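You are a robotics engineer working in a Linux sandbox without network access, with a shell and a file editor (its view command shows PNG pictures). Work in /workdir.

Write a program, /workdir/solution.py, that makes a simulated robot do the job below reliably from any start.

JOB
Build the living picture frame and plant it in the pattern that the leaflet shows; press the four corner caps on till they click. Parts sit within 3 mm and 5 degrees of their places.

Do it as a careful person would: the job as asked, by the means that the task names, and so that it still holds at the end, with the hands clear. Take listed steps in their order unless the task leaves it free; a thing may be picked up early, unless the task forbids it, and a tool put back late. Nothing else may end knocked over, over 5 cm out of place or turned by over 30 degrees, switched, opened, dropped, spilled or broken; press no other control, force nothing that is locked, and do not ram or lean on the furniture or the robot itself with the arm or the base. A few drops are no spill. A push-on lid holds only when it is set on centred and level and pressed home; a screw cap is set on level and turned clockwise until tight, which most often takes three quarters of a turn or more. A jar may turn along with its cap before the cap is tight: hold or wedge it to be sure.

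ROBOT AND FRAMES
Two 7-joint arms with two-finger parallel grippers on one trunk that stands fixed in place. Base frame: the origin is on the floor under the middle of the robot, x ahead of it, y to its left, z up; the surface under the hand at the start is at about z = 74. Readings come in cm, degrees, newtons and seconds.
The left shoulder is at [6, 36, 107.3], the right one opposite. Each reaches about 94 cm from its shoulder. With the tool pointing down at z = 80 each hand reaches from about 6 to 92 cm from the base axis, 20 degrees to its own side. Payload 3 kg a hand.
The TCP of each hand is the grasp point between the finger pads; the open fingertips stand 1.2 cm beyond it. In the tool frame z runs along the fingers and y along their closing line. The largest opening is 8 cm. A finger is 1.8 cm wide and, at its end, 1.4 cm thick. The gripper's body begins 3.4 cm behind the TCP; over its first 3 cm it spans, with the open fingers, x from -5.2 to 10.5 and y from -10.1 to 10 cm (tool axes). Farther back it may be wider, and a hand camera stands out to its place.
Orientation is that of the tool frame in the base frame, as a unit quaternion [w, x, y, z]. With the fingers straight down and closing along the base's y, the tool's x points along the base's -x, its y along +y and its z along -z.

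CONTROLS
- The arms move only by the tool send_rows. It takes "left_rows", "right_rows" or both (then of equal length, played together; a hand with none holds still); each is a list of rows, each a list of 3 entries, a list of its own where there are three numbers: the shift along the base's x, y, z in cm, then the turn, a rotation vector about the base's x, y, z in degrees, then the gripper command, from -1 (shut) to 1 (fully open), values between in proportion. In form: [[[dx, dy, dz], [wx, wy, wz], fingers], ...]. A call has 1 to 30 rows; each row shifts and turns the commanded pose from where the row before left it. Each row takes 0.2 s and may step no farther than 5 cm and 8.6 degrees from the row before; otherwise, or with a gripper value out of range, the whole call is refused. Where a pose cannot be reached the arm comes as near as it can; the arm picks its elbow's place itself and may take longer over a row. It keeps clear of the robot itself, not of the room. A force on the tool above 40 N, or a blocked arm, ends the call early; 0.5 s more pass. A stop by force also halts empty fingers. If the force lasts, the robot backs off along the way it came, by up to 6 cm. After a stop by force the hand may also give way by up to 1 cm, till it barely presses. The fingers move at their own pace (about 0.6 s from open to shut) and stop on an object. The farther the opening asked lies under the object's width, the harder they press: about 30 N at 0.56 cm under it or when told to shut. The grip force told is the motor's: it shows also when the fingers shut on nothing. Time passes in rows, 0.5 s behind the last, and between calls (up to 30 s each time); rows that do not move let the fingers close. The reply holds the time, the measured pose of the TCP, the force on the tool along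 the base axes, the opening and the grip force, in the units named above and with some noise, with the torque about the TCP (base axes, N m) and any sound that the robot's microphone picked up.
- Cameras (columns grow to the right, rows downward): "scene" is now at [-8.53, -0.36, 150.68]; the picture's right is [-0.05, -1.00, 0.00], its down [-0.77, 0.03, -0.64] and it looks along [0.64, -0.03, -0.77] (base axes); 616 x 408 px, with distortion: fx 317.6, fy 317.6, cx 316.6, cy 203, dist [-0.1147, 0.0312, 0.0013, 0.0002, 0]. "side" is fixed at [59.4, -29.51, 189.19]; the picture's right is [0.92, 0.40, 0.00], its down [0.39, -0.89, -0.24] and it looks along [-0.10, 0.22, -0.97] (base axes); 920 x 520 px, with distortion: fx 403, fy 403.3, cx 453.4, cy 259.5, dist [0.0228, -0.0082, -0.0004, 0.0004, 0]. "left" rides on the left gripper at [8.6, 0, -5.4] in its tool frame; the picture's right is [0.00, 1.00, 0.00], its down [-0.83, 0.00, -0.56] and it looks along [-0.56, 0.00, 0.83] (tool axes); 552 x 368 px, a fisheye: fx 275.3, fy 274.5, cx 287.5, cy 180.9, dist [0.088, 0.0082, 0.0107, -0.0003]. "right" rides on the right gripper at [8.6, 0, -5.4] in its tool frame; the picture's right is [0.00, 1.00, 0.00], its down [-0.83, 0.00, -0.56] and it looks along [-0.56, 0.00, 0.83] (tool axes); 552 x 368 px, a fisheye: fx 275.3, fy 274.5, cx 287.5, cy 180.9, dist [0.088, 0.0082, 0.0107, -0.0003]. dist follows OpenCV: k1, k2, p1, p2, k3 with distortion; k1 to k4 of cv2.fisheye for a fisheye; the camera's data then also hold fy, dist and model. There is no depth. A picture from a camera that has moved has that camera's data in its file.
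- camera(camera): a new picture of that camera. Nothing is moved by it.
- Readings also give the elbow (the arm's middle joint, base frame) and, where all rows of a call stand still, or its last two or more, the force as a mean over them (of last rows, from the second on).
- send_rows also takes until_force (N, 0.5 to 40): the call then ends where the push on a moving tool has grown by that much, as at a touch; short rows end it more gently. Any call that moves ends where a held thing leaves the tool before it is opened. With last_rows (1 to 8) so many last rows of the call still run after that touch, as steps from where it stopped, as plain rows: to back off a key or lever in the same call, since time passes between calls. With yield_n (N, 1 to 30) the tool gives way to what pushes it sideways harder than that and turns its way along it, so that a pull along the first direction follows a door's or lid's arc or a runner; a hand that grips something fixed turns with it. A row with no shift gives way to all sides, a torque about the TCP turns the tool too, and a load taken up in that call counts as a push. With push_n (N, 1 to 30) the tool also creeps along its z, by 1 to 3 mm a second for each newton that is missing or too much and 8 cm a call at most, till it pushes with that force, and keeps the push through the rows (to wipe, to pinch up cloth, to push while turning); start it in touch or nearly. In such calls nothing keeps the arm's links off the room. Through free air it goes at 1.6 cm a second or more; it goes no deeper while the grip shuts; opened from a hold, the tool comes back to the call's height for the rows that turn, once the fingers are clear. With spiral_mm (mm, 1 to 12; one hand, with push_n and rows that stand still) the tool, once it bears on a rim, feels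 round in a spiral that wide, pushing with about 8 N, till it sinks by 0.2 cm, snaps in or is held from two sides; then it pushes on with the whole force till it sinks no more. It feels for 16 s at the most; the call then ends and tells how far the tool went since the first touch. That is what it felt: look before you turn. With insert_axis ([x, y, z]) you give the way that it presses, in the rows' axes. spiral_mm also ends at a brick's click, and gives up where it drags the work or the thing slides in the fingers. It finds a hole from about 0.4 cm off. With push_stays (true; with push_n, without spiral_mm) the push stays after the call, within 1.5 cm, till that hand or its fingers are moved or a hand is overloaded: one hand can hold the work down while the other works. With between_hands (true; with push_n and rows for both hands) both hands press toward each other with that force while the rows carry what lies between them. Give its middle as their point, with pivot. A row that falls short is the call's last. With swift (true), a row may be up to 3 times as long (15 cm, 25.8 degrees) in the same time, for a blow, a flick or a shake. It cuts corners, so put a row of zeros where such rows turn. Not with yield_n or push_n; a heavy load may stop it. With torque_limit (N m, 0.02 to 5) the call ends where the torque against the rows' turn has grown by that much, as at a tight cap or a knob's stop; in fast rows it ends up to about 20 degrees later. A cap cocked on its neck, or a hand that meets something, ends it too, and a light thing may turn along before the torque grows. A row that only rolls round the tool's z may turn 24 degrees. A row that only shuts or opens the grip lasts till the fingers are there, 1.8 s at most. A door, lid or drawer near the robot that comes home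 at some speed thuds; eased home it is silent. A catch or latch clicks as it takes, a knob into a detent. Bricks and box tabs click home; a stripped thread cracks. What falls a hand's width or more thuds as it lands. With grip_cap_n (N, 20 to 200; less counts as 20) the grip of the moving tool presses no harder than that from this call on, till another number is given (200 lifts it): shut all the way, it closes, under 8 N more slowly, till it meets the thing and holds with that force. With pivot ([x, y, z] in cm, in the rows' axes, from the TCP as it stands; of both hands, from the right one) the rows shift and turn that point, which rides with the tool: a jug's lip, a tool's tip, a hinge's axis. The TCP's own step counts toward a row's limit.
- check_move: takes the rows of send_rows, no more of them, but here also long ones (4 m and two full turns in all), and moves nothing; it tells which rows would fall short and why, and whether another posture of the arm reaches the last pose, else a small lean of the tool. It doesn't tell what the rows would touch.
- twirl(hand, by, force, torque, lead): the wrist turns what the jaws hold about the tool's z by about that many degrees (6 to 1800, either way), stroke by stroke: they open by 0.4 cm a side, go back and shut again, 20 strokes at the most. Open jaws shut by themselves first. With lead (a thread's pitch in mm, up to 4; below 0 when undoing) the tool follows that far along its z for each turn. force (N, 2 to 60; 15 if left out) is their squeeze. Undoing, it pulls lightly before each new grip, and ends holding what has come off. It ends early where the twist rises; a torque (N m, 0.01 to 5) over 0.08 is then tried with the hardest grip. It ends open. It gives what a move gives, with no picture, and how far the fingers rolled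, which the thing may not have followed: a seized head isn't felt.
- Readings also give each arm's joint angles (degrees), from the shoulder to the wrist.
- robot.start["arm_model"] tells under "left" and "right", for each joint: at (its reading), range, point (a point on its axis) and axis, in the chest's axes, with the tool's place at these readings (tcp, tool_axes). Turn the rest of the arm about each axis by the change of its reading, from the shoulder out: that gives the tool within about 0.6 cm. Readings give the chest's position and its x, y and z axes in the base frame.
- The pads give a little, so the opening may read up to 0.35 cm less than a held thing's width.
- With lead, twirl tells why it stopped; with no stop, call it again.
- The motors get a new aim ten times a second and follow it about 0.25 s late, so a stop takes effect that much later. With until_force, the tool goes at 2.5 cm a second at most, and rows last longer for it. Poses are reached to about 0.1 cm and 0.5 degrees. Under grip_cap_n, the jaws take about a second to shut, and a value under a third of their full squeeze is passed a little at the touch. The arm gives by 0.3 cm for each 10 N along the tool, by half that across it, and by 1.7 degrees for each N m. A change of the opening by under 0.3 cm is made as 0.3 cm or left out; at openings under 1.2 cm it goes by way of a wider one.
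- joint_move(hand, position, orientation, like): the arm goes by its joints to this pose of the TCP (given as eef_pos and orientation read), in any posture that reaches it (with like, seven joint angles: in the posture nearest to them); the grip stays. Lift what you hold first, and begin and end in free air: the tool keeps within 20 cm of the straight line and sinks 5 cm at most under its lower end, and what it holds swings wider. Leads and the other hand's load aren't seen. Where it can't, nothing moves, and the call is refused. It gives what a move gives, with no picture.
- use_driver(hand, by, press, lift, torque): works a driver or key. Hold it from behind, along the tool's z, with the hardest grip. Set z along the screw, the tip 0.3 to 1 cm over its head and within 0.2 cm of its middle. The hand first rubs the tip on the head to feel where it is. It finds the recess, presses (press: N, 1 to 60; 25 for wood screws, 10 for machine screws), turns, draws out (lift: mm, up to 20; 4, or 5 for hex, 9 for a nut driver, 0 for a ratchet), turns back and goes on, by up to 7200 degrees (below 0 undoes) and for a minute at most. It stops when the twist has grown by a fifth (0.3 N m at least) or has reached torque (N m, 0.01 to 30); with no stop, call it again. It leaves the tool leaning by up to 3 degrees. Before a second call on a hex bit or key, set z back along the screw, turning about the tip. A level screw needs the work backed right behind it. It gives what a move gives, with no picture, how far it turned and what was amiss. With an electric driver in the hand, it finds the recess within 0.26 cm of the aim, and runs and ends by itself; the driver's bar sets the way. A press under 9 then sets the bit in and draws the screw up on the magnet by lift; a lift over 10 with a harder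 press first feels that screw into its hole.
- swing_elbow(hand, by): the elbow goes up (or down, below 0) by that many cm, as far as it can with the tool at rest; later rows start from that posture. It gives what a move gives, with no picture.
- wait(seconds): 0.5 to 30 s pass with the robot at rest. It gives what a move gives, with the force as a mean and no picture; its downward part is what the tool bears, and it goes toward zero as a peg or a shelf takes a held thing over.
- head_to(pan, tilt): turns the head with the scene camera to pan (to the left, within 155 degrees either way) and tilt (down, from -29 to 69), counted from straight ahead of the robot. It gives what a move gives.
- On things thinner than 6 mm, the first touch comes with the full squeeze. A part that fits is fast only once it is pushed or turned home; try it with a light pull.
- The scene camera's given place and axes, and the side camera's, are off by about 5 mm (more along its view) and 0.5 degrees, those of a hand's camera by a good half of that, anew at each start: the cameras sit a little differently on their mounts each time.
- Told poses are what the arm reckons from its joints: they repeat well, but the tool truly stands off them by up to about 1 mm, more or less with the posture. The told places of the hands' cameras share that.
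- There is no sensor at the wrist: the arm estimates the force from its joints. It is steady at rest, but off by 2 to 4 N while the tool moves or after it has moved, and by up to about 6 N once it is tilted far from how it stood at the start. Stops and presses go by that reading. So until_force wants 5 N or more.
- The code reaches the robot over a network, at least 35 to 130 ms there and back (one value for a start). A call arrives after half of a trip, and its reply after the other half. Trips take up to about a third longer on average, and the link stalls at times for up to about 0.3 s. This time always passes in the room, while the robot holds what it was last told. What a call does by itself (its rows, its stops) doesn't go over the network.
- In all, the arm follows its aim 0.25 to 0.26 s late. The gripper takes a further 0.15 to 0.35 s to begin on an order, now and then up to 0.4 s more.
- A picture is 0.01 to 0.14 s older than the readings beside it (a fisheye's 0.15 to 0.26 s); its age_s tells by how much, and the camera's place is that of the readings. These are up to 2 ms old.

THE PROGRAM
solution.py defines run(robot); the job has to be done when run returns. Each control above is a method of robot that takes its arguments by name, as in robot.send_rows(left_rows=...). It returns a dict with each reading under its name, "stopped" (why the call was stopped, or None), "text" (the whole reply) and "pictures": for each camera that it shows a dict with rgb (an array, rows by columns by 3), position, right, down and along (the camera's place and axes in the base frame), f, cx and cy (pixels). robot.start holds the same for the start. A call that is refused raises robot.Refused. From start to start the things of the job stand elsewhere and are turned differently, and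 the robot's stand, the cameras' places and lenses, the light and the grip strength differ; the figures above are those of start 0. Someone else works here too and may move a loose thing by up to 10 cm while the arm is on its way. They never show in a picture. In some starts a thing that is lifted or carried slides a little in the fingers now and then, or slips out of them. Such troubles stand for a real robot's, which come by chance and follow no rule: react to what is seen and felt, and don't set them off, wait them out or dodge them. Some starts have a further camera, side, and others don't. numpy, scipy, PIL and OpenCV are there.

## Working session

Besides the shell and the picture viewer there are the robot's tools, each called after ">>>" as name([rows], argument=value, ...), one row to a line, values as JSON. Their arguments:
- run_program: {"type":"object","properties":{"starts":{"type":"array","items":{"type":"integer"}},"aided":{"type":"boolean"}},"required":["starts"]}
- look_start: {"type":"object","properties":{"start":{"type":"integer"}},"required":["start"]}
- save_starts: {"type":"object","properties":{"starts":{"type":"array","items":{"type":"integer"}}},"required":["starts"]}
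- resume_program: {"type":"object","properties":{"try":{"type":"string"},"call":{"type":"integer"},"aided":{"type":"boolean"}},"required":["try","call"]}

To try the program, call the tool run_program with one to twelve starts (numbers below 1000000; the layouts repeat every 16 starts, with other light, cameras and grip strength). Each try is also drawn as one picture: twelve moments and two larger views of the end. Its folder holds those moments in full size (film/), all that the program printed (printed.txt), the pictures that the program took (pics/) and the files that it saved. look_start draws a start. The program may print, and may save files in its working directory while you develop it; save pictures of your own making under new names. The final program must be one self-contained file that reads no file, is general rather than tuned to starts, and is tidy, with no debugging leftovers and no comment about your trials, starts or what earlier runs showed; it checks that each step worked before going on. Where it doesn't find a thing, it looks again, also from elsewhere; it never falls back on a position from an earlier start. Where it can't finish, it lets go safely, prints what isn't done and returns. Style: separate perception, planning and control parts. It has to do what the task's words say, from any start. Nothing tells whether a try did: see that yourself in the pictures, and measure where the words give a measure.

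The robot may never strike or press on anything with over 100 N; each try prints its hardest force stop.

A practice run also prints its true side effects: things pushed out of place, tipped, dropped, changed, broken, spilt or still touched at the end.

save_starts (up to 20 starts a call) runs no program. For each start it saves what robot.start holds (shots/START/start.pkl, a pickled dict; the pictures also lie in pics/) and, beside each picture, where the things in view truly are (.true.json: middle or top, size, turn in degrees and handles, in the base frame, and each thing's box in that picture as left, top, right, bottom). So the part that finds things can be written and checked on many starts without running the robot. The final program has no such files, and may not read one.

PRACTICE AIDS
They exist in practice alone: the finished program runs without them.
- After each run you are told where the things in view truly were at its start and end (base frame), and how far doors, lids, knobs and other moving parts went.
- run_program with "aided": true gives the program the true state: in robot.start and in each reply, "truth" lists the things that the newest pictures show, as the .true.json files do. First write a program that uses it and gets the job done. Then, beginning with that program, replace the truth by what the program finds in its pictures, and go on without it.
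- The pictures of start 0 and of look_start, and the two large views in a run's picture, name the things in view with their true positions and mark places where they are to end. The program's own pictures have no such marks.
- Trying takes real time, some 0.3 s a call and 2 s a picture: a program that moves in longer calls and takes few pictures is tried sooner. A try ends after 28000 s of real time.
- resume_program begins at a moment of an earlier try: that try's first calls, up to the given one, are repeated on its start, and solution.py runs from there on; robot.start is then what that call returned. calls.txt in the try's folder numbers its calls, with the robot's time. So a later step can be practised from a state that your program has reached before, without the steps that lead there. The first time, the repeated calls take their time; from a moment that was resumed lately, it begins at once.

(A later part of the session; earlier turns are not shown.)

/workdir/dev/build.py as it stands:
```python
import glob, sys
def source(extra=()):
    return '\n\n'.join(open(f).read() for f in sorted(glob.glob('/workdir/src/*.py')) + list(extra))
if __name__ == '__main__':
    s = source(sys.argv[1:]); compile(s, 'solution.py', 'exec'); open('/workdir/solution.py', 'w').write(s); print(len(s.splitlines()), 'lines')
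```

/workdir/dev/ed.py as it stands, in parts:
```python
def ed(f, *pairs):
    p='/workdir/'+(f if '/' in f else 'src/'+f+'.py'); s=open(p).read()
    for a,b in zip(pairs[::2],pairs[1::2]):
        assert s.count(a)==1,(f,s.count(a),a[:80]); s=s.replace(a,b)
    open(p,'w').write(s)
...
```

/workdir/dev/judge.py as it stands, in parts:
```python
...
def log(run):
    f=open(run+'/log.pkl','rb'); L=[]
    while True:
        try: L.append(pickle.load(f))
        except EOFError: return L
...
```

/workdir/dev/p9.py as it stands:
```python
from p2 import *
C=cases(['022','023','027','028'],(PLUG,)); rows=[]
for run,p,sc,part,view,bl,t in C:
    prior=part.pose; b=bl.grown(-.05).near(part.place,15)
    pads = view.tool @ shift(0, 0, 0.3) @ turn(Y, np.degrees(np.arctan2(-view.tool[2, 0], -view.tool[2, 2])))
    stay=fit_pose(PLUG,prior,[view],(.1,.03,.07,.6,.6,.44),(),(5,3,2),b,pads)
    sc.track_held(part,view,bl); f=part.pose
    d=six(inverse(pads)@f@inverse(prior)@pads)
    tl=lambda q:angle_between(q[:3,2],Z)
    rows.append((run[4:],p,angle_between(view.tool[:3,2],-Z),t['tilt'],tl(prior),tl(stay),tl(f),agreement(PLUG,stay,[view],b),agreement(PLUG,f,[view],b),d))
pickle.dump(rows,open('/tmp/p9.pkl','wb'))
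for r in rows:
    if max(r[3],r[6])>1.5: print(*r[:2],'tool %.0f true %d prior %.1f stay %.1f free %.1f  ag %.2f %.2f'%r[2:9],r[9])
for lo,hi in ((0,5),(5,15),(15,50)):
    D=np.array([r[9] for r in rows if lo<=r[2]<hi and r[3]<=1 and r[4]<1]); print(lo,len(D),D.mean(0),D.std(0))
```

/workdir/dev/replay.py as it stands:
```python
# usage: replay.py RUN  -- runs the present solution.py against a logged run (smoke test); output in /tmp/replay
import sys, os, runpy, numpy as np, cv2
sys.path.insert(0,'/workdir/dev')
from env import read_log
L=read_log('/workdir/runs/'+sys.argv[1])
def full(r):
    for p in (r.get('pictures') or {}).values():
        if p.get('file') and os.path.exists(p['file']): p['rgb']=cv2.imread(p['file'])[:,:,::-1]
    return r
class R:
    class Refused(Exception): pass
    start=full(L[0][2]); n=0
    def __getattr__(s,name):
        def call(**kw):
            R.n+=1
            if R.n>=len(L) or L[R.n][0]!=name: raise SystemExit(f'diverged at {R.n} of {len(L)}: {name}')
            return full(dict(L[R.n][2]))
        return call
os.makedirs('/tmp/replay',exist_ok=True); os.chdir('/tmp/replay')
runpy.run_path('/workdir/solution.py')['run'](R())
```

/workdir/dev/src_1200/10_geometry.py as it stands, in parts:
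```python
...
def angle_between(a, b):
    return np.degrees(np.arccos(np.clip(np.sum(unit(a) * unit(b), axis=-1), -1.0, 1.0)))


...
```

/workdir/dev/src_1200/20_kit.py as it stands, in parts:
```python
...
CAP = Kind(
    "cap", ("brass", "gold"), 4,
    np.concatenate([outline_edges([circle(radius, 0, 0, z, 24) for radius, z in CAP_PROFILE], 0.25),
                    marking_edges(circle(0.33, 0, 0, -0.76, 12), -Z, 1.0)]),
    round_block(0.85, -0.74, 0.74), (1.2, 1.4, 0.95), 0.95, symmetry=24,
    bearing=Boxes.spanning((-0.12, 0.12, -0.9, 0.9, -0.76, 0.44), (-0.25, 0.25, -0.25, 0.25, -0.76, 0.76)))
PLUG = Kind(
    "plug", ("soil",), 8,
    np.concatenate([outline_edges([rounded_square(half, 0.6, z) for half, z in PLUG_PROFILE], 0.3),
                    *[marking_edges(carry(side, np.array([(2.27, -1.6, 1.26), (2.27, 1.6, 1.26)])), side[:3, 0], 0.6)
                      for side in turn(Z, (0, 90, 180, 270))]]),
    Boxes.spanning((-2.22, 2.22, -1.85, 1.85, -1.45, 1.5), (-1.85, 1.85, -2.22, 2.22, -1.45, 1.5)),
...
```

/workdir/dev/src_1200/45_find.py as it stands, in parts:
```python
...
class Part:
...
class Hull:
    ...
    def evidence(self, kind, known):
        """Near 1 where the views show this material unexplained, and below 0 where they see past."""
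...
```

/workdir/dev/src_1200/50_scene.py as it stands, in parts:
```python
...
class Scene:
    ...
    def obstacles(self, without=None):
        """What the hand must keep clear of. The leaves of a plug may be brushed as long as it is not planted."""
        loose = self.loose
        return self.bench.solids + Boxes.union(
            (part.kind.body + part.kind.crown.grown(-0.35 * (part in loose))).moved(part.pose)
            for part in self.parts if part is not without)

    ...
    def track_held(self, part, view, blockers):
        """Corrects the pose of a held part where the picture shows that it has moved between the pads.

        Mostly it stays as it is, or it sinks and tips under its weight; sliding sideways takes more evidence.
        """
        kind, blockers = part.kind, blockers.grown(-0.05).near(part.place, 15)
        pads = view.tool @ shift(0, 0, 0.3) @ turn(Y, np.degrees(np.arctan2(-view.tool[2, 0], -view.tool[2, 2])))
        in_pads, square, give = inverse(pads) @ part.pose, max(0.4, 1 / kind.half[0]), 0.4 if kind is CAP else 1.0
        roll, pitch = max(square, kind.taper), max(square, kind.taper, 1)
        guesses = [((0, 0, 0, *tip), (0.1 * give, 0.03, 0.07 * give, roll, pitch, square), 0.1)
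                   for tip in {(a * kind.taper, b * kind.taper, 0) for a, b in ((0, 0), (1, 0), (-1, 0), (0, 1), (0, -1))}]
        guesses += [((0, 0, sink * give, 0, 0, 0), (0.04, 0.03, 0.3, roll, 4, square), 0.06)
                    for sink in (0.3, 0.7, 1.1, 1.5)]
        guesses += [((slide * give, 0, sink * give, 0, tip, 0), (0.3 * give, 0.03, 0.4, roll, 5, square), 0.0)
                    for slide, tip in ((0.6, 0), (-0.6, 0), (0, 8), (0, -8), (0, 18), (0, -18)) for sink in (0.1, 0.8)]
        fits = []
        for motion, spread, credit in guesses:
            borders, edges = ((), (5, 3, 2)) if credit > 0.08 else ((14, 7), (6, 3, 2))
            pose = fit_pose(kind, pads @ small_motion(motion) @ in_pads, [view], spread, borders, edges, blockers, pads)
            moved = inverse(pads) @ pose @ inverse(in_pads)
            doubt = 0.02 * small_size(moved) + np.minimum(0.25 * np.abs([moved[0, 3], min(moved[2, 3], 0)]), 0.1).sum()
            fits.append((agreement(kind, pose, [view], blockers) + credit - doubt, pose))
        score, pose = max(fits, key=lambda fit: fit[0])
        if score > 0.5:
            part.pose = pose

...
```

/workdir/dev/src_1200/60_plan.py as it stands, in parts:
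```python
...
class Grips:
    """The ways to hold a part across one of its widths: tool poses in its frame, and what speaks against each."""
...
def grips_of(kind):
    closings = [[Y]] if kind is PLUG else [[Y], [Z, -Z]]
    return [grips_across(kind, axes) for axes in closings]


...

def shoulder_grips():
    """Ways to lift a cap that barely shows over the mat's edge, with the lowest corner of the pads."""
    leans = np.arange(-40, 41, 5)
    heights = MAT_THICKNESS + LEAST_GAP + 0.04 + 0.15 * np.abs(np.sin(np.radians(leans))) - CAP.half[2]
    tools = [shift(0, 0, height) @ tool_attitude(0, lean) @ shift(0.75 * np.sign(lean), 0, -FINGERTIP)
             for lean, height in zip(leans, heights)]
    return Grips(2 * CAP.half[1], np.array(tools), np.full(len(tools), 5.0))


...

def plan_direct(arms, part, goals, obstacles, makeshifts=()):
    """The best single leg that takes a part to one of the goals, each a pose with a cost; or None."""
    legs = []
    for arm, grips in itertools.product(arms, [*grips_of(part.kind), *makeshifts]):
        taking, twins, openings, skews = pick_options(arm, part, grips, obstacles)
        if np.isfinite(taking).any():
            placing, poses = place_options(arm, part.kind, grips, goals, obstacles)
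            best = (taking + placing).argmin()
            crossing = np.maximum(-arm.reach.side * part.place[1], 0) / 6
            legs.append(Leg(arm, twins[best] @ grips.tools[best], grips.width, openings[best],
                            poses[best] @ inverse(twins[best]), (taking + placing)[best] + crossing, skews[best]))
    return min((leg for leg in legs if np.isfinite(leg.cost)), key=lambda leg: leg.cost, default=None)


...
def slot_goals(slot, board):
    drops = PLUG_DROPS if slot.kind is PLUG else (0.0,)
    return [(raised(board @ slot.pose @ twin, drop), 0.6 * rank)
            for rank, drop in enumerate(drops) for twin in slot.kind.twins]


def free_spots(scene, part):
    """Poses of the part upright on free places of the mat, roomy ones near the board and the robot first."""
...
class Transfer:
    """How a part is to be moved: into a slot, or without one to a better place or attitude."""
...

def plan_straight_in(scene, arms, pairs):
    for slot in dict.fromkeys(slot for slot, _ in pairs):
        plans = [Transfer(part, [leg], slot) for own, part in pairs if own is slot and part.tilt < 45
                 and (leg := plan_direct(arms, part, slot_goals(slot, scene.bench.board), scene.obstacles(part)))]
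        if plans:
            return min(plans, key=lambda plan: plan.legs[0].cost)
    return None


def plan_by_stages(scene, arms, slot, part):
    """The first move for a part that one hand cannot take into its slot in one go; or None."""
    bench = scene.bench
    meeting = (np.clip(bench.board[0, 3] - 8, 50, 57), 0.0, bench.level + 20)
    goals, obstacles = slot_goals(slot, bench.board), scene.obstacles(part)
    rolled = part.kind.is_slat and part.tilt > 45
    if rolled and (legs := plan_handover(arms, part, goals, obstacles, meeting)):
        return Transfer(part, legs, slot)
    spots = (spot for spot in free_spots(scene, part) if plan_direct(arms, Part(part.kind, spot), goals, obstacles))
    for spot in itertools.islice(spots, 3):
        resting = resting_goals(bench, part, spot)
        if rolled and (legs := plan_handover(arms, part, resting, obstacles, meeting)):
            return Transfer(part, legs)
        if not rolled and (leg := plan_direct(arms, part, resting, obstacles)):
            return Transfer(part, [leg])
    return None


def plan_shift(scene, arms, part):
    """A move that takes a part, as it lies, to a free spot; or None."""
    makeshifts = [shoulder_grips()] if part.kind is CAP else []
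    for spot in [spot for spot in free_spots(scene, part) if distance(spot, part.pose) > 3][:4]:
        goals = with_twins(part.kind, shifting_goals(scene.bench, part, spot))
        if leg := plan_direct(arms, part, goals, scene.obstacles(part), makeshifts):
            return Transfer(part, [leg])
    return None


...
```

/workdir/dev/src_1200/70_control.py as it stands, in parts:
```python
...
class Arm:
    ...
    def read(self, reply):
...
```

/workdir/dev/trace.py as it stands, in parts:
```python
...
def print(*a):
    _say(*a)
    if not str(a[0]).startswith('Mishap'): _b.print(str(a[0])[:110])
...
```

```bash
cd /workdir; cat dev/ed.py; python3 - <<'EOF'
import sys; sys.path.insert(0,'dev')
from ed import *
ed('50_scene', '''        roll, pitch = max(square, kind.taper), max(square, kind.taper, 1)
        guesses = [((0, 0, 0, *tip), (0.1 * give, 0.03, 0.07 * give, roll, pitch, square), 0.1)
                   for tip in {(a * kind.taper, b * kind.taper, 0) for a, b in ((0, 0), (1, 0), (-1, 0), (0, 1), (0, -1))}]
''', '''        roll, snug = max(square, kind.taper), (0.1 * give, 0.03, 0.07 * give)
        guesses = [(np.zeros(6), (*snug, square, max(square, 1), square), 0.1)]
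        guesses += [((0, 0, 0, a * roll, b * roll, 0), (*snug, roll, roll, square), 0.065)
                    for a, b in ((0, 0), (1, 0), (-1, 0), (0, 1), (0, -1)) if kind.taper]
''')
ed('50_scene', "((), (5, 3, 2)) if credit > 0.08 else ((14, 7), (6, 3, 2))", "((14, 7), (6, 3, 2)) if motion[2] else ((), (5, 3, 2))")
ed('50_scene', "Mostly it stays as it is, or it sinks and tips under its weight; sliding sideways takes more evidence.", "Mostly it stays as it is; else it rocks, or sinks and tips under its weight. A slide takes the most evidence.")
ed('60_plan', '''def plan_direct(arms, part, goals, obstacles, makeshifts=()):
    """The best single leg that takes a part to one of the goals, each a pose with a cost; or None."""
    legs = []
    for arm, grips in itertools.product(arms, [*grips_of(part.kind), *makeshifts]):
''', '''def plan_direct(arms, part, goals, obstacles, all_grips):
    """The best single leg that takes a part to one of the goals, each a pose with a cost; or None."""
    legs = []
    for arm, grips in itertools.product(arms, all_grips):
''')
ed('60_plan', '''def shoulder_grips():''', '''def seating_grips(kind):
    """The grips for putting a part into its slot. A plug is dropped in, so the hand must not lean much over it."""
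    if kind is not PLUG:
        return grips_of(kind)
    (grips,) = grips_of(kind)
    steep = angle_between(grips.tools[:, :3, 2], -Z) < 25
    return [Grips(grips.width, grips.tools[steep], grips.costs[steep])]


def shoulder_grips():''')
ed('60_plan', '''def plan_straight_in(scene, arms, pairs):
    for slot in dict.fromkeys(slot for slot, _ in pairs):
        plans = [Transfer(part, [leg], slot) for own, part in pairs if own is slot and part.tilt < 45
                 and (leg := plan_direct(arms, part, slot_goals(slot, scene.bench.board), scene.obstacles(part)))]
''', '''def plan_straight_in(scene, arms, pairs):
    for slot in dict.fromkeys(slot for slot, _ in pairs):
        goals, grips = slot_goals(slot, scene.bench.board), seating_grips(slot.kind)
        plans = [Transfer(part, [leg], slot) for own, part in pairs if own is slot and part.tilt < 45
                 and (leg := plan_direct(arms, part, goals, scene.obstacles(part), grips))]
''')
ed('60_plan', '''    spots = (spot for spot in free_spots(scene, part) if plan_direct(arms, Part(part.kind, spot), goals, obstacles))
''', '''    spots = (spot for spot in free_spots(scene, part)
             if plan_direct(arms, Part(part.kind, spot), goals, obstacles, seating_grips(part.kind)))
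''')
ed('60_plan', "(leg := plan_direct(arms, part, resting, obstacles)):", "(leg := plan_direct(arms, part, resting, obstacles, grips_of(part.kind))):")
ed('60_plan', '''    makeshifts = [shoulder_grips()] if part.kind is CAP else []
''', '''    grips = grips_of(part.kind) + ([shoulder_grips()] if part.kind is CAP else [])
''')
ed('60_plan', "scene.obstacles(part), makeshifts):", "scene.obstacles(part), grips):")
EOF
grep -n "plan_direct" src/*.py dev/trace.py; python3 dev/build.py dev/trace.py; python3 dev/lint.py; cd dev; python3 p9.py | awk '{print}' | tail -32
```

```text
def ed(f, *pairs):
    p='/workdir/'+(f if '/' in f else 'src/'+f+'.py'); s=open(p).read()
    for a,b in zip(pairs[::2],pairs[1::2]):
        assert s.count(a)==1,(f,s.count(a),a[:80]); s=s.replace(a,b)
    open(p,'w').write(s)
def between(f,a,b,new):
    p='/workdir/'+(f if '/' in f else 'src/'+f+'.py'); s=open(p).read(); assert s.count(a)==1,(f,s.count(a),a); i=s.index(a); j=s.index(b,i+1) if b else len(s)
    open(p,'w').write(s[:i]+new+s[j:])
src/60_plan.py:244:def plan_direct(arms, part, goals, obstacles, all_grips):
src/60_plan.py:365:                 and (leg := plan_direct(arms, part, goals, scene.obstacles(part), grips))]
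src/60_plan.py:380:             if plan_direct(arms, Part(part.kind, spot), goals, obstacles, seating_grips(part.kind)))
src/60_plan.py:385:        if not rolled and (leg := plan_direct(arms, part, resting, obstacles, grips_of(part.kind))):
src/60_plan.py:395:        if leg := plan_direct(arms, part, goals, scene.obstacles(part), grips):
2513 lines
unknown attrs set()
unused set()
unused local seat_cap {'slot'}
unused local lower_plug {'slot'}
start32 92 tool 0 true 4 prior 0.3 stay 0.0 free 3.3  ag 0.66 0.76 [-0.1   0.01 -0.04 -0.18  3.   -0.  ]
start32 95 tool 0 true 4 prior 0.2 stay 0.4 free 4.0  ag 0.68 0.86 [-0.14  0.01 -0.04  0.38  4.18  0.04]
start32 98 tool 1 true 2 prior 0.4 stay 0.4 free 1.8  ag 0.65 0.83 [-0.07  0.01 -0.04  1.28  1.81 -0.04]
start33 83 tool 1 true 3 prior 0.7 stay 0.8 free 0.6  ag 0.84 0.84 [-0.06  0.   -0.02  0.13  0.21 -0.06]
start34 71 tool 0 true 3 prior 0.0 stay 0.1 free 2.7  ag 0.72 0.79 [-0.07  0.02 -0.05  2.49  1.16  0.1 ]
start34 80 tool 0 true 4 prior 0.3 stay 0.5 free 3.4  ag 0.48 0.71 [-0.12  0.02 -0.03 -0.5   3.39  0.02]
start34 83 tool 10 true 4 prior 0.3 stay 0.1 free 4.0  ag 0.43 0.66 [-0.06  0.01  0.01 -1.01  4.14  0.  ]
start34 86 tool 0 true 1 prior 0.4 stay 0.7 free 1.6  ag 0.73 0.78 [-0.01  0.02  0.12 -1.19 -0.43 -0.01]
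start36 76 tool 0 true 3 prior 0.3 stay 0.3 free 2.6  ag 0.82 0.89 [-0.1   0.01 -0.01 -2.77  0.52 -0.03]
start36 79 tool 10 true 3 prior 0.1 stay 0.3 free 3.7  ag 0.78 0.85 [-0.01  0.01 -0.    3.46  1.02  0.01]
start107 84 tool 10 true 2 prior 0.4 stay 0.7 free 2.7  ag 0.73 0.76 [-0.05  0.01  0.   -2.23  0.81 -0.01]
start107 90 tool 0 true 5 prior 0.5 stay 0.8 free 4.9  ag 0.67 0.81 [ 0.02  0.03 -0.27 -2.89  3.89 -0.01]
start152 77 tool 0 true 3 prior 0.3 stay 0.2 free 2.0  ag 0.87 0.91 [-0.08  0.01 -0.03 -2.34 -0.11 -0.06]
start152 95 tool 0 true 2 prior 0.1 stay 0.2 free 1.9  ag 0.47 0.85 [-0.    0.02 -0.24 -1.97  0.45  0.03]
start155 80 tool 0 true 3 prior 0.2 stay 0.2 free 3.3  ag 0.65 0.84 [-0.06  0.   -0.03 -3.31  0.99  0.03]
start155 95 tool 10 true 5 prior 0.4 stay 0.3 free 3.5  ag 0.51 0.75 [-0.08  0.    0.   -0.39  3.7   0.03]
start155 98 tool 0 true 4 prior 0.2 stay 0.4 free 3.9  ag 0.70 0.77 [ 0.01  0.   -0.01 -2.66 -2.58 -0.07]
start44 72 tool 0 true 3 prior 0.1 stay 0.1 free 3.5  ag 0.42 0.72 [ 0.    0.04 -0.21 -3.47  0.48 -0.13]
start44 75 tool 0 true 2 prior 0.2 stay 0.2 free 2.8  ag 0.52 0.72 [ 0.05  0.05 -0.25 -2.91 -0.43 -0.33]
start44 93 tool 10 true 5 prior 0.3 stay 0.4 free 5.2  ag 0.37 0.72 [-0.13  0.03 -0.07 -2.95 -3.93  0.09]
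start54 86 tool 10 true 1 prior 0.1 stay 0.1 free 3.2  ag 0.64 0.69 [ 0.04  0.02  0.06 -2.34  2.29  0.12]
start58 88 tool 20 true 2 prior 0.3 stay 0.5 free 0.6  ag 0.84 0.84 [-0.    0.   -0.01 -0.01 -0.35  0.07]
0 85 [-0.01  0.01  0.   -0.05 -0.04  0.04] [0.02 0.01 0.02 0.14 0.24 0.04]
5 25 [-0.02  0.01  0.   -0.13  0.11  0.04] [0.03 0.01 0.03 0.46 0.51 0.05]
15 6 [-0.02  0.    0.03 -0.02  0.19 -0.  ] [0.03 0.   0.01 0.07 0.38 0.06]
```

```bash
cd /workdir; cat dev/trace.py; cat dev/ex7.py | head -40; cat dev/build.py; grep -n "cap" runs/028_start62/trace.txt | cut -c1-200
```

```text
# ---- development tracer (never part of the final file)
import pickle as _pickle, time as _time, resource as _resource, traceback as _traceback
np.set_printoptions(precision=2, suppress=True, linewidth=200)
class _Logged:
    def __init__(s, robot):
        s.r, s.start, s.Refused, s.n, s.pics, s.t, s.truth = robot, robot.start, robot.Refused, 0, 0, 0.0, None
        s.f = open('log.pkl', 'wb') if 'REPLAY' not in globals() else None
        s.dump(('start', {}, robot.start))
    def dump(s, e):
        r = {k: v for k, v in e[2].items() if k != 'text'}; r['text'] = '\n'.join(l for l in e[2].get('text', '').splitlines() if 'heard' in l or e[0] == 'check_move')
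        if 'pictures' in r: r['pictures'] = {c: {k: v for k, v in p.items() if k != 'rgb'} for c, p in r['pictures'].items()}
        if s.f: _pickle.dump((e[0], e[1], r), s.f); s.f.flush()
    def __getattr__(s, name):
        def call(**kw):
            r = getattr(s.r, name)(**kw); s.n += 1; s.pics += name == 'camera'; s.t = r.get('time', s.t)
            if name == 'camera': s.truth = r.get('truth')
            s.dump((name, kw, r))
            if 'spiral_mm' in kw: _say('  spiral', r.get('stopped'), [l for l in r['text'].splitlines() if not l.startswith(('left_', 'right_', 'chest', 'head', 'time'))])
            heard = [l for l in r.get('text', '').splitlines() if 'heard' in l]
            if heard or (r.get('stopped') and 'as much as was asked' not in r['stopped']): _say('!!', heard, r.get('stopped'))
            return r
        return call
_R = None; _J = None
import builtins as _b, sys as _sys
_out = open('trace.txt', 'w') if 'REPLAY' not in globals() else _sys.stdout
def _say(*a): _b.print('[%d p%d %.0fs]' % (_R.n, _R.pics, _R.t), *a, file=_out, flush=True)
def print(*a):
    _say(*a)
    if not str(a[0]).startswith('Mishap'): _b.print(str(a[0])[:110])
def _six(p): return np.r_[p[:3, 3], rotation_vector(p)]
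class _P(_pickle.Pickler):
    def persistent_id(s, o):
        if isinstance(o, type) and o in (Scene, Bench, Part, Slot, Boxes): return ('class', o.__name__)
        if isinstance(o, Kind): return ('kind', o.name)
        if isinstance(o, View): return ('view', o.pic, o.args, o.eye.correction.tolist(), o.eye.mat_colour.tolist())
_snaps = open('snaps.pkl', 'wb')
def _keep(name, *a):
    import io; b = io.BytesIO(); _P(b).dump(a); _pickle.dump((name, _R.n, _R.pics, b.getvalue()), _snaps); _snaps.flush()
def _wrap(owner, name, before=None, after=None):
    get, put = (owner.get, owner.__setitem__) if isinstance(owner, dict) else (lambda n: getattr(owner, n), lambda n, v: setattr(owner, n, v))
    f = get(name)
    def g(*a, **k):
        t = _time.process_time(); b = before(*a, **k) if before else None
        r = f(*a, **k)
        if after: after(r, b, _time.process_time() - t, *a, **k)
        return r
    put(name, g)
def _leg(l, part):
    a, b, r = l.tool_at(part), l.goal @ l.grasp, l.arm.reach
    return f'{l.arm.name[0]} c{l.cost:.1f} o{l.opening:.1f} k{l.skew:.0f} g{l.grasp[:3,3].round(1).tolist()} yaw {r.yaw_and_roll(a)[0]:.0f}>{r.yaw_and_roll(b)[0]:.0f} tilt {angle_between(a[:3,2],-Z):.0f}>{angle_between(b[:3,2],-Z):.0f}'
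def _part(p): return f'{p.plant} {p.kind.name} {p.place.round(1).tolist()} t{p.tilt:.0f}'.strip()
_G = globals()
_wrap(_G, 'calibrate_on_board', after=lambda r, b, t, g, v, **k: _say('cal', None if r is None else _six(r), _six(v[0].eye.correction), len(v)))
_wrap(_G, 'measure_mat', after=lambda r, *a: _say('mat', r))
_wrap(_G, 'read_pattern', after=lambda r, *a: _say('pattern', r))
def _plan(r): return [None] if r is None else [_part(r.part), '->', r.slot, *([_leg(l, r.part) for l in r.legs] if isinstance(r, Transfer) else ['PRESS'])]
_wrap(_G, 'plan_next', after=lambda r, b, t, *a: _say('PLAN %.1fs' % t, *_plan(r)))
_wrap(_G, 'plan_next', lambda s, arms: _keep('plan', s))
def _tag(v, b, t, a): v.pic, v.args = _R.pics, (a.pose[:3, 3].tolist(), a.width)
_wrap(Arm, 'look', after=_tag)
for _n in ('search', 'track', 'track_held', 'board_in', 'board_among', 'examine', 'stranger_near'): _wrap(Scene, _n, lambda *a, _n=_n: _keep(_n, *a))
_wrap(Scene, 'board_among', after=lambda r, b, t, s, v, bd: _say('  among %.1fs' % t, None if r is None else _six(inverse(bd) @ r)[[0, 1, 5]]))
_wrap(Scene, 'search', lambda s, *a: list(s.parts), lambda r, b, t, s, *a: _say('search %.1fs' % t, 'dropped', [_part(p) for p in b if p not in s.parts], 'new', [_part(p) for p in s.parts if p not in b], 'missing', [k.name for k in KINDS if s.missing(k)], 'MB', _resource.getrusage(0).ru_maxrss // 1024))
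_wrap(Scene, 'track', lambda s, p, *a: p.pose, lambda r, b, t, s, p, v, *a: _say('  track', r, _six(inverse(b) @ p.pose), 'sup %.2f' % agreement(p.kind, p.pose, [v], s.blockers(p))))
_wrap(Scene, 'track_held', lambda s, p, *a: p.pose, lambda r, b, t, s, p, v, bl: _say('  held', _six(inverse(v.tool) @ p.pose @ inverse(b) @ v.tool), 'sup %.2f' % agreement(p.kind, p.pose, [v], bl.grown(-.05))))
_wrap(Scene, 'board_in', after=lambda r, b, t, s, v, bd, u=Boxes(): _say('  board', None if r is None else _six(inverse(bd) @ r)[[0, 1, 5]], '%.2f' % agreement(s.assembly, bd if r is None else r, v, u + boxes_of(p for p in s.parts if p in s.loose or not p.kind.is_slat).grown(.25)), _six(inverse(s.bench.site) @ s.bench.board)[[0, 1, 5]]))
_wrap(Scene, 'examine', after=lambda r, b, t, s, slot, p, v, bd: _say('  examine', r, len(v), (p.pose - bd @ slot.pose)[:3, 3], np.array(slot.misfit(bd, p.pose))))
_wrap(Arm, 'take_hold', after=lambda r, b, t, a, p, w: _say('  hold %.2f' % a.width))
_wrap(Hands, 'line_up', after=lambda r, b, t, h, a, *x: _say('  lined', (a.load.pose - r)[:2, 3], rotation_vector(a.load.pose @ inverse(r))))
_wrap(Hands, 'lower_into', after=lambda r, b, t, h, a, g, *x, **k: _say('  rise %.2f' % a.rise_over(g), (a.load.pose - g)[:2, 3], 'F', a.force))
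_wrap(Arm, 'unwind', after=lambda r, b, t, a, g: _say('  unwind', a.name, a.winding))
_wrap(Arm, 'raise_elbow', lambda a: a.winding, lambda r, b, t, a: _say('  elbow', a.name, b, a.winding))
_wrap(Hands, 'touch_board', after=lambda r, *a: _say('touch', r))
_run = run
def run(robot):
    global _R
    _R = _Logged(robot)
    try:
        _run(_R)
        if 'truth' in robot.start: _R.camera(camera='scene')
    except Exception as e:
        _say(_traceback.format_exc()); _b.print('CRASH', repr(e)[:150])
    finally: _say('END cpu %.0f' % _time.process_time(), 'MB', _resource.getrusage(0).ru_maxrss // 1024)
def _run(robot):
    arm = Arm(robot, 'right')
    def show(tag, r): _b.print(tag, np.round(r['right_joint angles']), np.round(r['right_elbow']), np.round(r['right_eef_pos'],1), r.get('time'), r.get('stopped'), [l[:150] for l in r.get('text','').splitlines() if not l.startswith(('left_', 'right_', 'chest', 'head', 'time'))])
    show('start', robot.start)
    for by in (25, 25):
        try: show('swing', robot.swing_elbow(hand='right', by=by))
        except robot.Refused as e: _b.print('refused', e)
    for pos in ([50, -64, 100], [50, -46, 99]):
        try: show('joint', robot.joint_move(hand='right', position=pos, orientation=[0, 0, 1, 0], like=USUAL_POSTURE))
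        except robot.Refused as e: _b.print('refused', str(e)[:300])
import glob, sys
def source(extra=()):
    return '\n\n'.join(open(f).read() for f in sorted(glob.glob('/workdir/src/*.py')) + list(extra))
if __name__ == '__main__':
    s = source(sys.argv[1:]); compile(s, 'solution.py', 'exec'); open('/workdir/solution.py', 'w').write(s); print(len(s.splitlines()), 'lines')
9:[76 p21 111s] search 15.1s dropped [] new ['long side [65.0, -19.0, 76.9] t0', 'long side [65.0, -24.4, 77.0] t0', 'long divider [51.5, 0.6, 76.8] t0', 'short side [65.4, -47.8, 75.0] t90', 'short s
66:[220 p43 363s] PLAN 1.5s cap [83.8, -40.6, 75.7] t0 -> cap at x 6.4, y 12.2 of the board r c4.3 o4.0 k0 g[0.0, -0.0, 0.9] yaw -5>30 tilt 20>20
74:[247 p45 407s] PLAN 1.3s cap [78.1, -14.5, 75.7] t0 -> cap at x 6.4, y -12.2 of the board r c1.6 o4.0 k0 g[-0.2, 0.2, 0.8] yaw -3>15 tilt 0>0
82:[272 p47 442s] PLAN 0.4s cap [86.3, -35.4, 75.7] t0 -> cap at x -6.4, y 12.2 of the board r c3.3 o4.0 k0 g[0.1, 0.1, 0.8] yaw -1>45 tilt 10>10
90:[297 p49 479s] PLAN 6.9s cap [51.0, -45.5, 74.9] t90 -> None r c1.5 o4.0 k0 g[-0.0, -0.9, 0.0] yaw -89>1 tilt 0>0
95:[331 p55 539s] search 1.5s dropped [] new ['cap [73.0, -32.4, 75.8] t90'] missing [] MB 278
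96:[331 p55 539s] PLAN 1.6s cap [73.0, -32.4, 75.8] t90 -> None r c10.1 o4.0 k0 g[0.0, 0.9, 0.3] yaw 183>90 tilt 20>40
102:[367 p61 598s] search 1.5s dropped [] new ['cap [73.1, -31.7, 75.7] t0'] missing [] MB 278
103:[367 p61 598s] PLAN 0.8s cap [73.1, -31.7, 75.7] t0 -> cap at x -6.4, y -12.2 of the board r c1.3 o4.0 k0 g[0.0, 0.0, 0.8] yaw 3>30 tilt 0>0
```

```bash
cd /workdir; cat > dev/slips.py <<'EOF'
import sys,re; sys.path.insert(0,'/workdir/dev')
from judge import *
for run in sorted(glob.glob('/workdir/runs/0*')):
    if not os.path.exists(run+'/trace.txt') or not os.path.exists(run+'/log.pkl'): continue
    tr=open(run+'/trace.txt').read(); L=None; out=[]
    for m in re.finditer(r'\[(\d+) p\d+ (\d+)s\] Mishap: the (.*) slipped',tr):
        L=L or log(run); n=int(m[1]); h=[x for x in re.finditer(r'\[(\d+) p\d+ (\d+)s\]   hold',tr[:m.start()])]
        if not h: continue
        k=int(h[-1][1]); hand='left' if 'left_rows' in L[n][1] or L[n][1].get('hand')=='left' else 'right'
        a,b=[np.array(L[i][2].get(hand+'_eef_pos',(0,0,0))) for i in (k,n)]
        out.append(f'   {m[3]} calls+{n-k} t+{int(m[2])-int(h[-1][2])} moved {np.round(b-a,1)}')
    print(run[14:],tr.count('  hold'),'lifts',len(out),'slips', 'moved' if 'no longer where' in tr or 'lies otherwise' in tr else ''); 
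    for o in out: print(o)
EOF
python3 dev/slips.py | awk '/^0/{if(p)printf "\n"; printf "%s", $0; p=1; next}{printf " |%s", $0}' | sed 's/  */ /g' | cut -c1-330
```

```text
011_start0 8 lifts 0 slips 
011_start1 20 lifts 0 slips 
011_start10 15 lifts 0 slips moved
011_start12 10 lifts 0 slips moved
011_start4 20 lifts 0 slips 
011_start7 9 lifts 0 slips 
013_start15 5 lifts 0 slips moved
013_start2 24 lifts 3 slips | short side calls+2 t+3 moved [ 0. -0. 8.] | long divider calls+2 t+3 moved [0. 0.1 7.7] | plug calls+2 t+3 moved [-0.1 -0. 7.9]
013_start3 5 lifts 0 slips 
015_start0 20 lifts 0 slips moved
015_start14 3 lifts 0 slips 
015_start15 23 lifts 1 slips | plug calls+3 t+6 moved [ -0.7 -24. 7.9]
015_start3 21 lifts 0 slips 
015_start9 0 lifts 0 slips 
016_start14 0 lifts 0 slips 
017_start14 0 lifts 0 slips 
018_start0 0 lifts 0 slips 
019_start0 0 lifts 0 slips 
020_start37 21 lifts 0 slips 
020_start38 20 lifts 0 slips 
020_start41 25 lifts 0 slips moved
020_start45 20 lifts 0 slips 
020_start46 5 lifts 0 slips 
020_start47 22 lifts 1 slips | plug calls+2 t+3 moved [-0. 0. 7.8]
021_start46 0 lifts 0 slips 
022_start35 21 lifts 0 slips 
022_start39 21 lifts 1 slips | plug calls+1 t+1 moved [ 0. -0. 1.7]
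022_start41 16 lifts 1 slips | cap calls+3 t+5 moved [-2.7 5. 7.9]
022_start42 20 lifts 0 slips 
022_start44 19 lifts 1 slips moved | cap calls+3 t+5 moved [-9.9 15.7 8. ]
022_start46 29 lifts 4 slips moved | cap calls+2 t+4 moved [0. 0. 8.] | short divider calls+3 t+5 moved [ 5.2 15.5 8. ] | plug calls+1 t+2 moved [ 0. -0. 1.9] | plug calls+2 t+4 moved [-0.1 0. 8.4]
023_start32 21 lifts 1 slips moved | plug calls+2 t+4 moved [-0.1 0. 9.6]
023_start33 21 lifts 1 slips moved | plug calls+2 t+3 moved [-0.1 -0. 7. ]
023_start34 20 lifts 0 slips 
023_start36 20 lifts 0 slips 
023_start41 0 lifts 0 slips 
023_start44 17 lifts 2 slips moved | short side calls+2 t+3 moved [-0. 0. 11.2] | cap calls+3 t+6 moved [-11.1 20.2 9.1]
027_start103 20 lifts 0 slips 
027_start107 20 lifts 0 slips moved
027_start152 21 lifts 1 slips | plug calls+1 t+2 moved [ 0.1 -0. 1.8]
027_start155 22 lifts 2 slips | cap calls+2 t+3 moved [-0. -0. 8.6] | cap calls+1 t+1 moved [-0. -0. 1.8]
027_start41 0 lifts 0 slips 
027_start44 21 lifts 1 slips | long divider calls+2 t+4 moved [-0.1 -0.1 10. ]
028_start51 21 lifts 0 slips 
028_start53 20 lifts 0 slips 
028_start54 20 lifts 0 slips moved
028_start57 21 lifts 0 slips 
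028_start58 20 lifts 0 slips 
028_start61 20 lifts 0 slips 
028_start62 23 lifts 0 slips 
028_start63 20 lifts 0 slips 
```

```bash
cd /workdir; python3 dev/build.py dev/trace.py; timeout 500 python3 dev/replay.py 028_start63 | tail -3; tail -3 /tmp/replay/trace.txt 2>/dev/null | cut -c1-200
```

```text
2513 lines
[460 p72 716s]   examine True 1 [-0.09  0.04 -0.  ] [0.1  0.18]
[460 p72 716s] PLAN 0.1s gold plug [81.5, 13.0, 76.4] t0 -> gold plug at x 2.9, y -2.9 of the board l c5.8 o6.7 k0 g[0.0, 0.6, 1.8] yaw -21>-0 tilt 20>20
[461 p72 720s] END cpu 59 MB 298diverged at 462 of 614: send_rows
```

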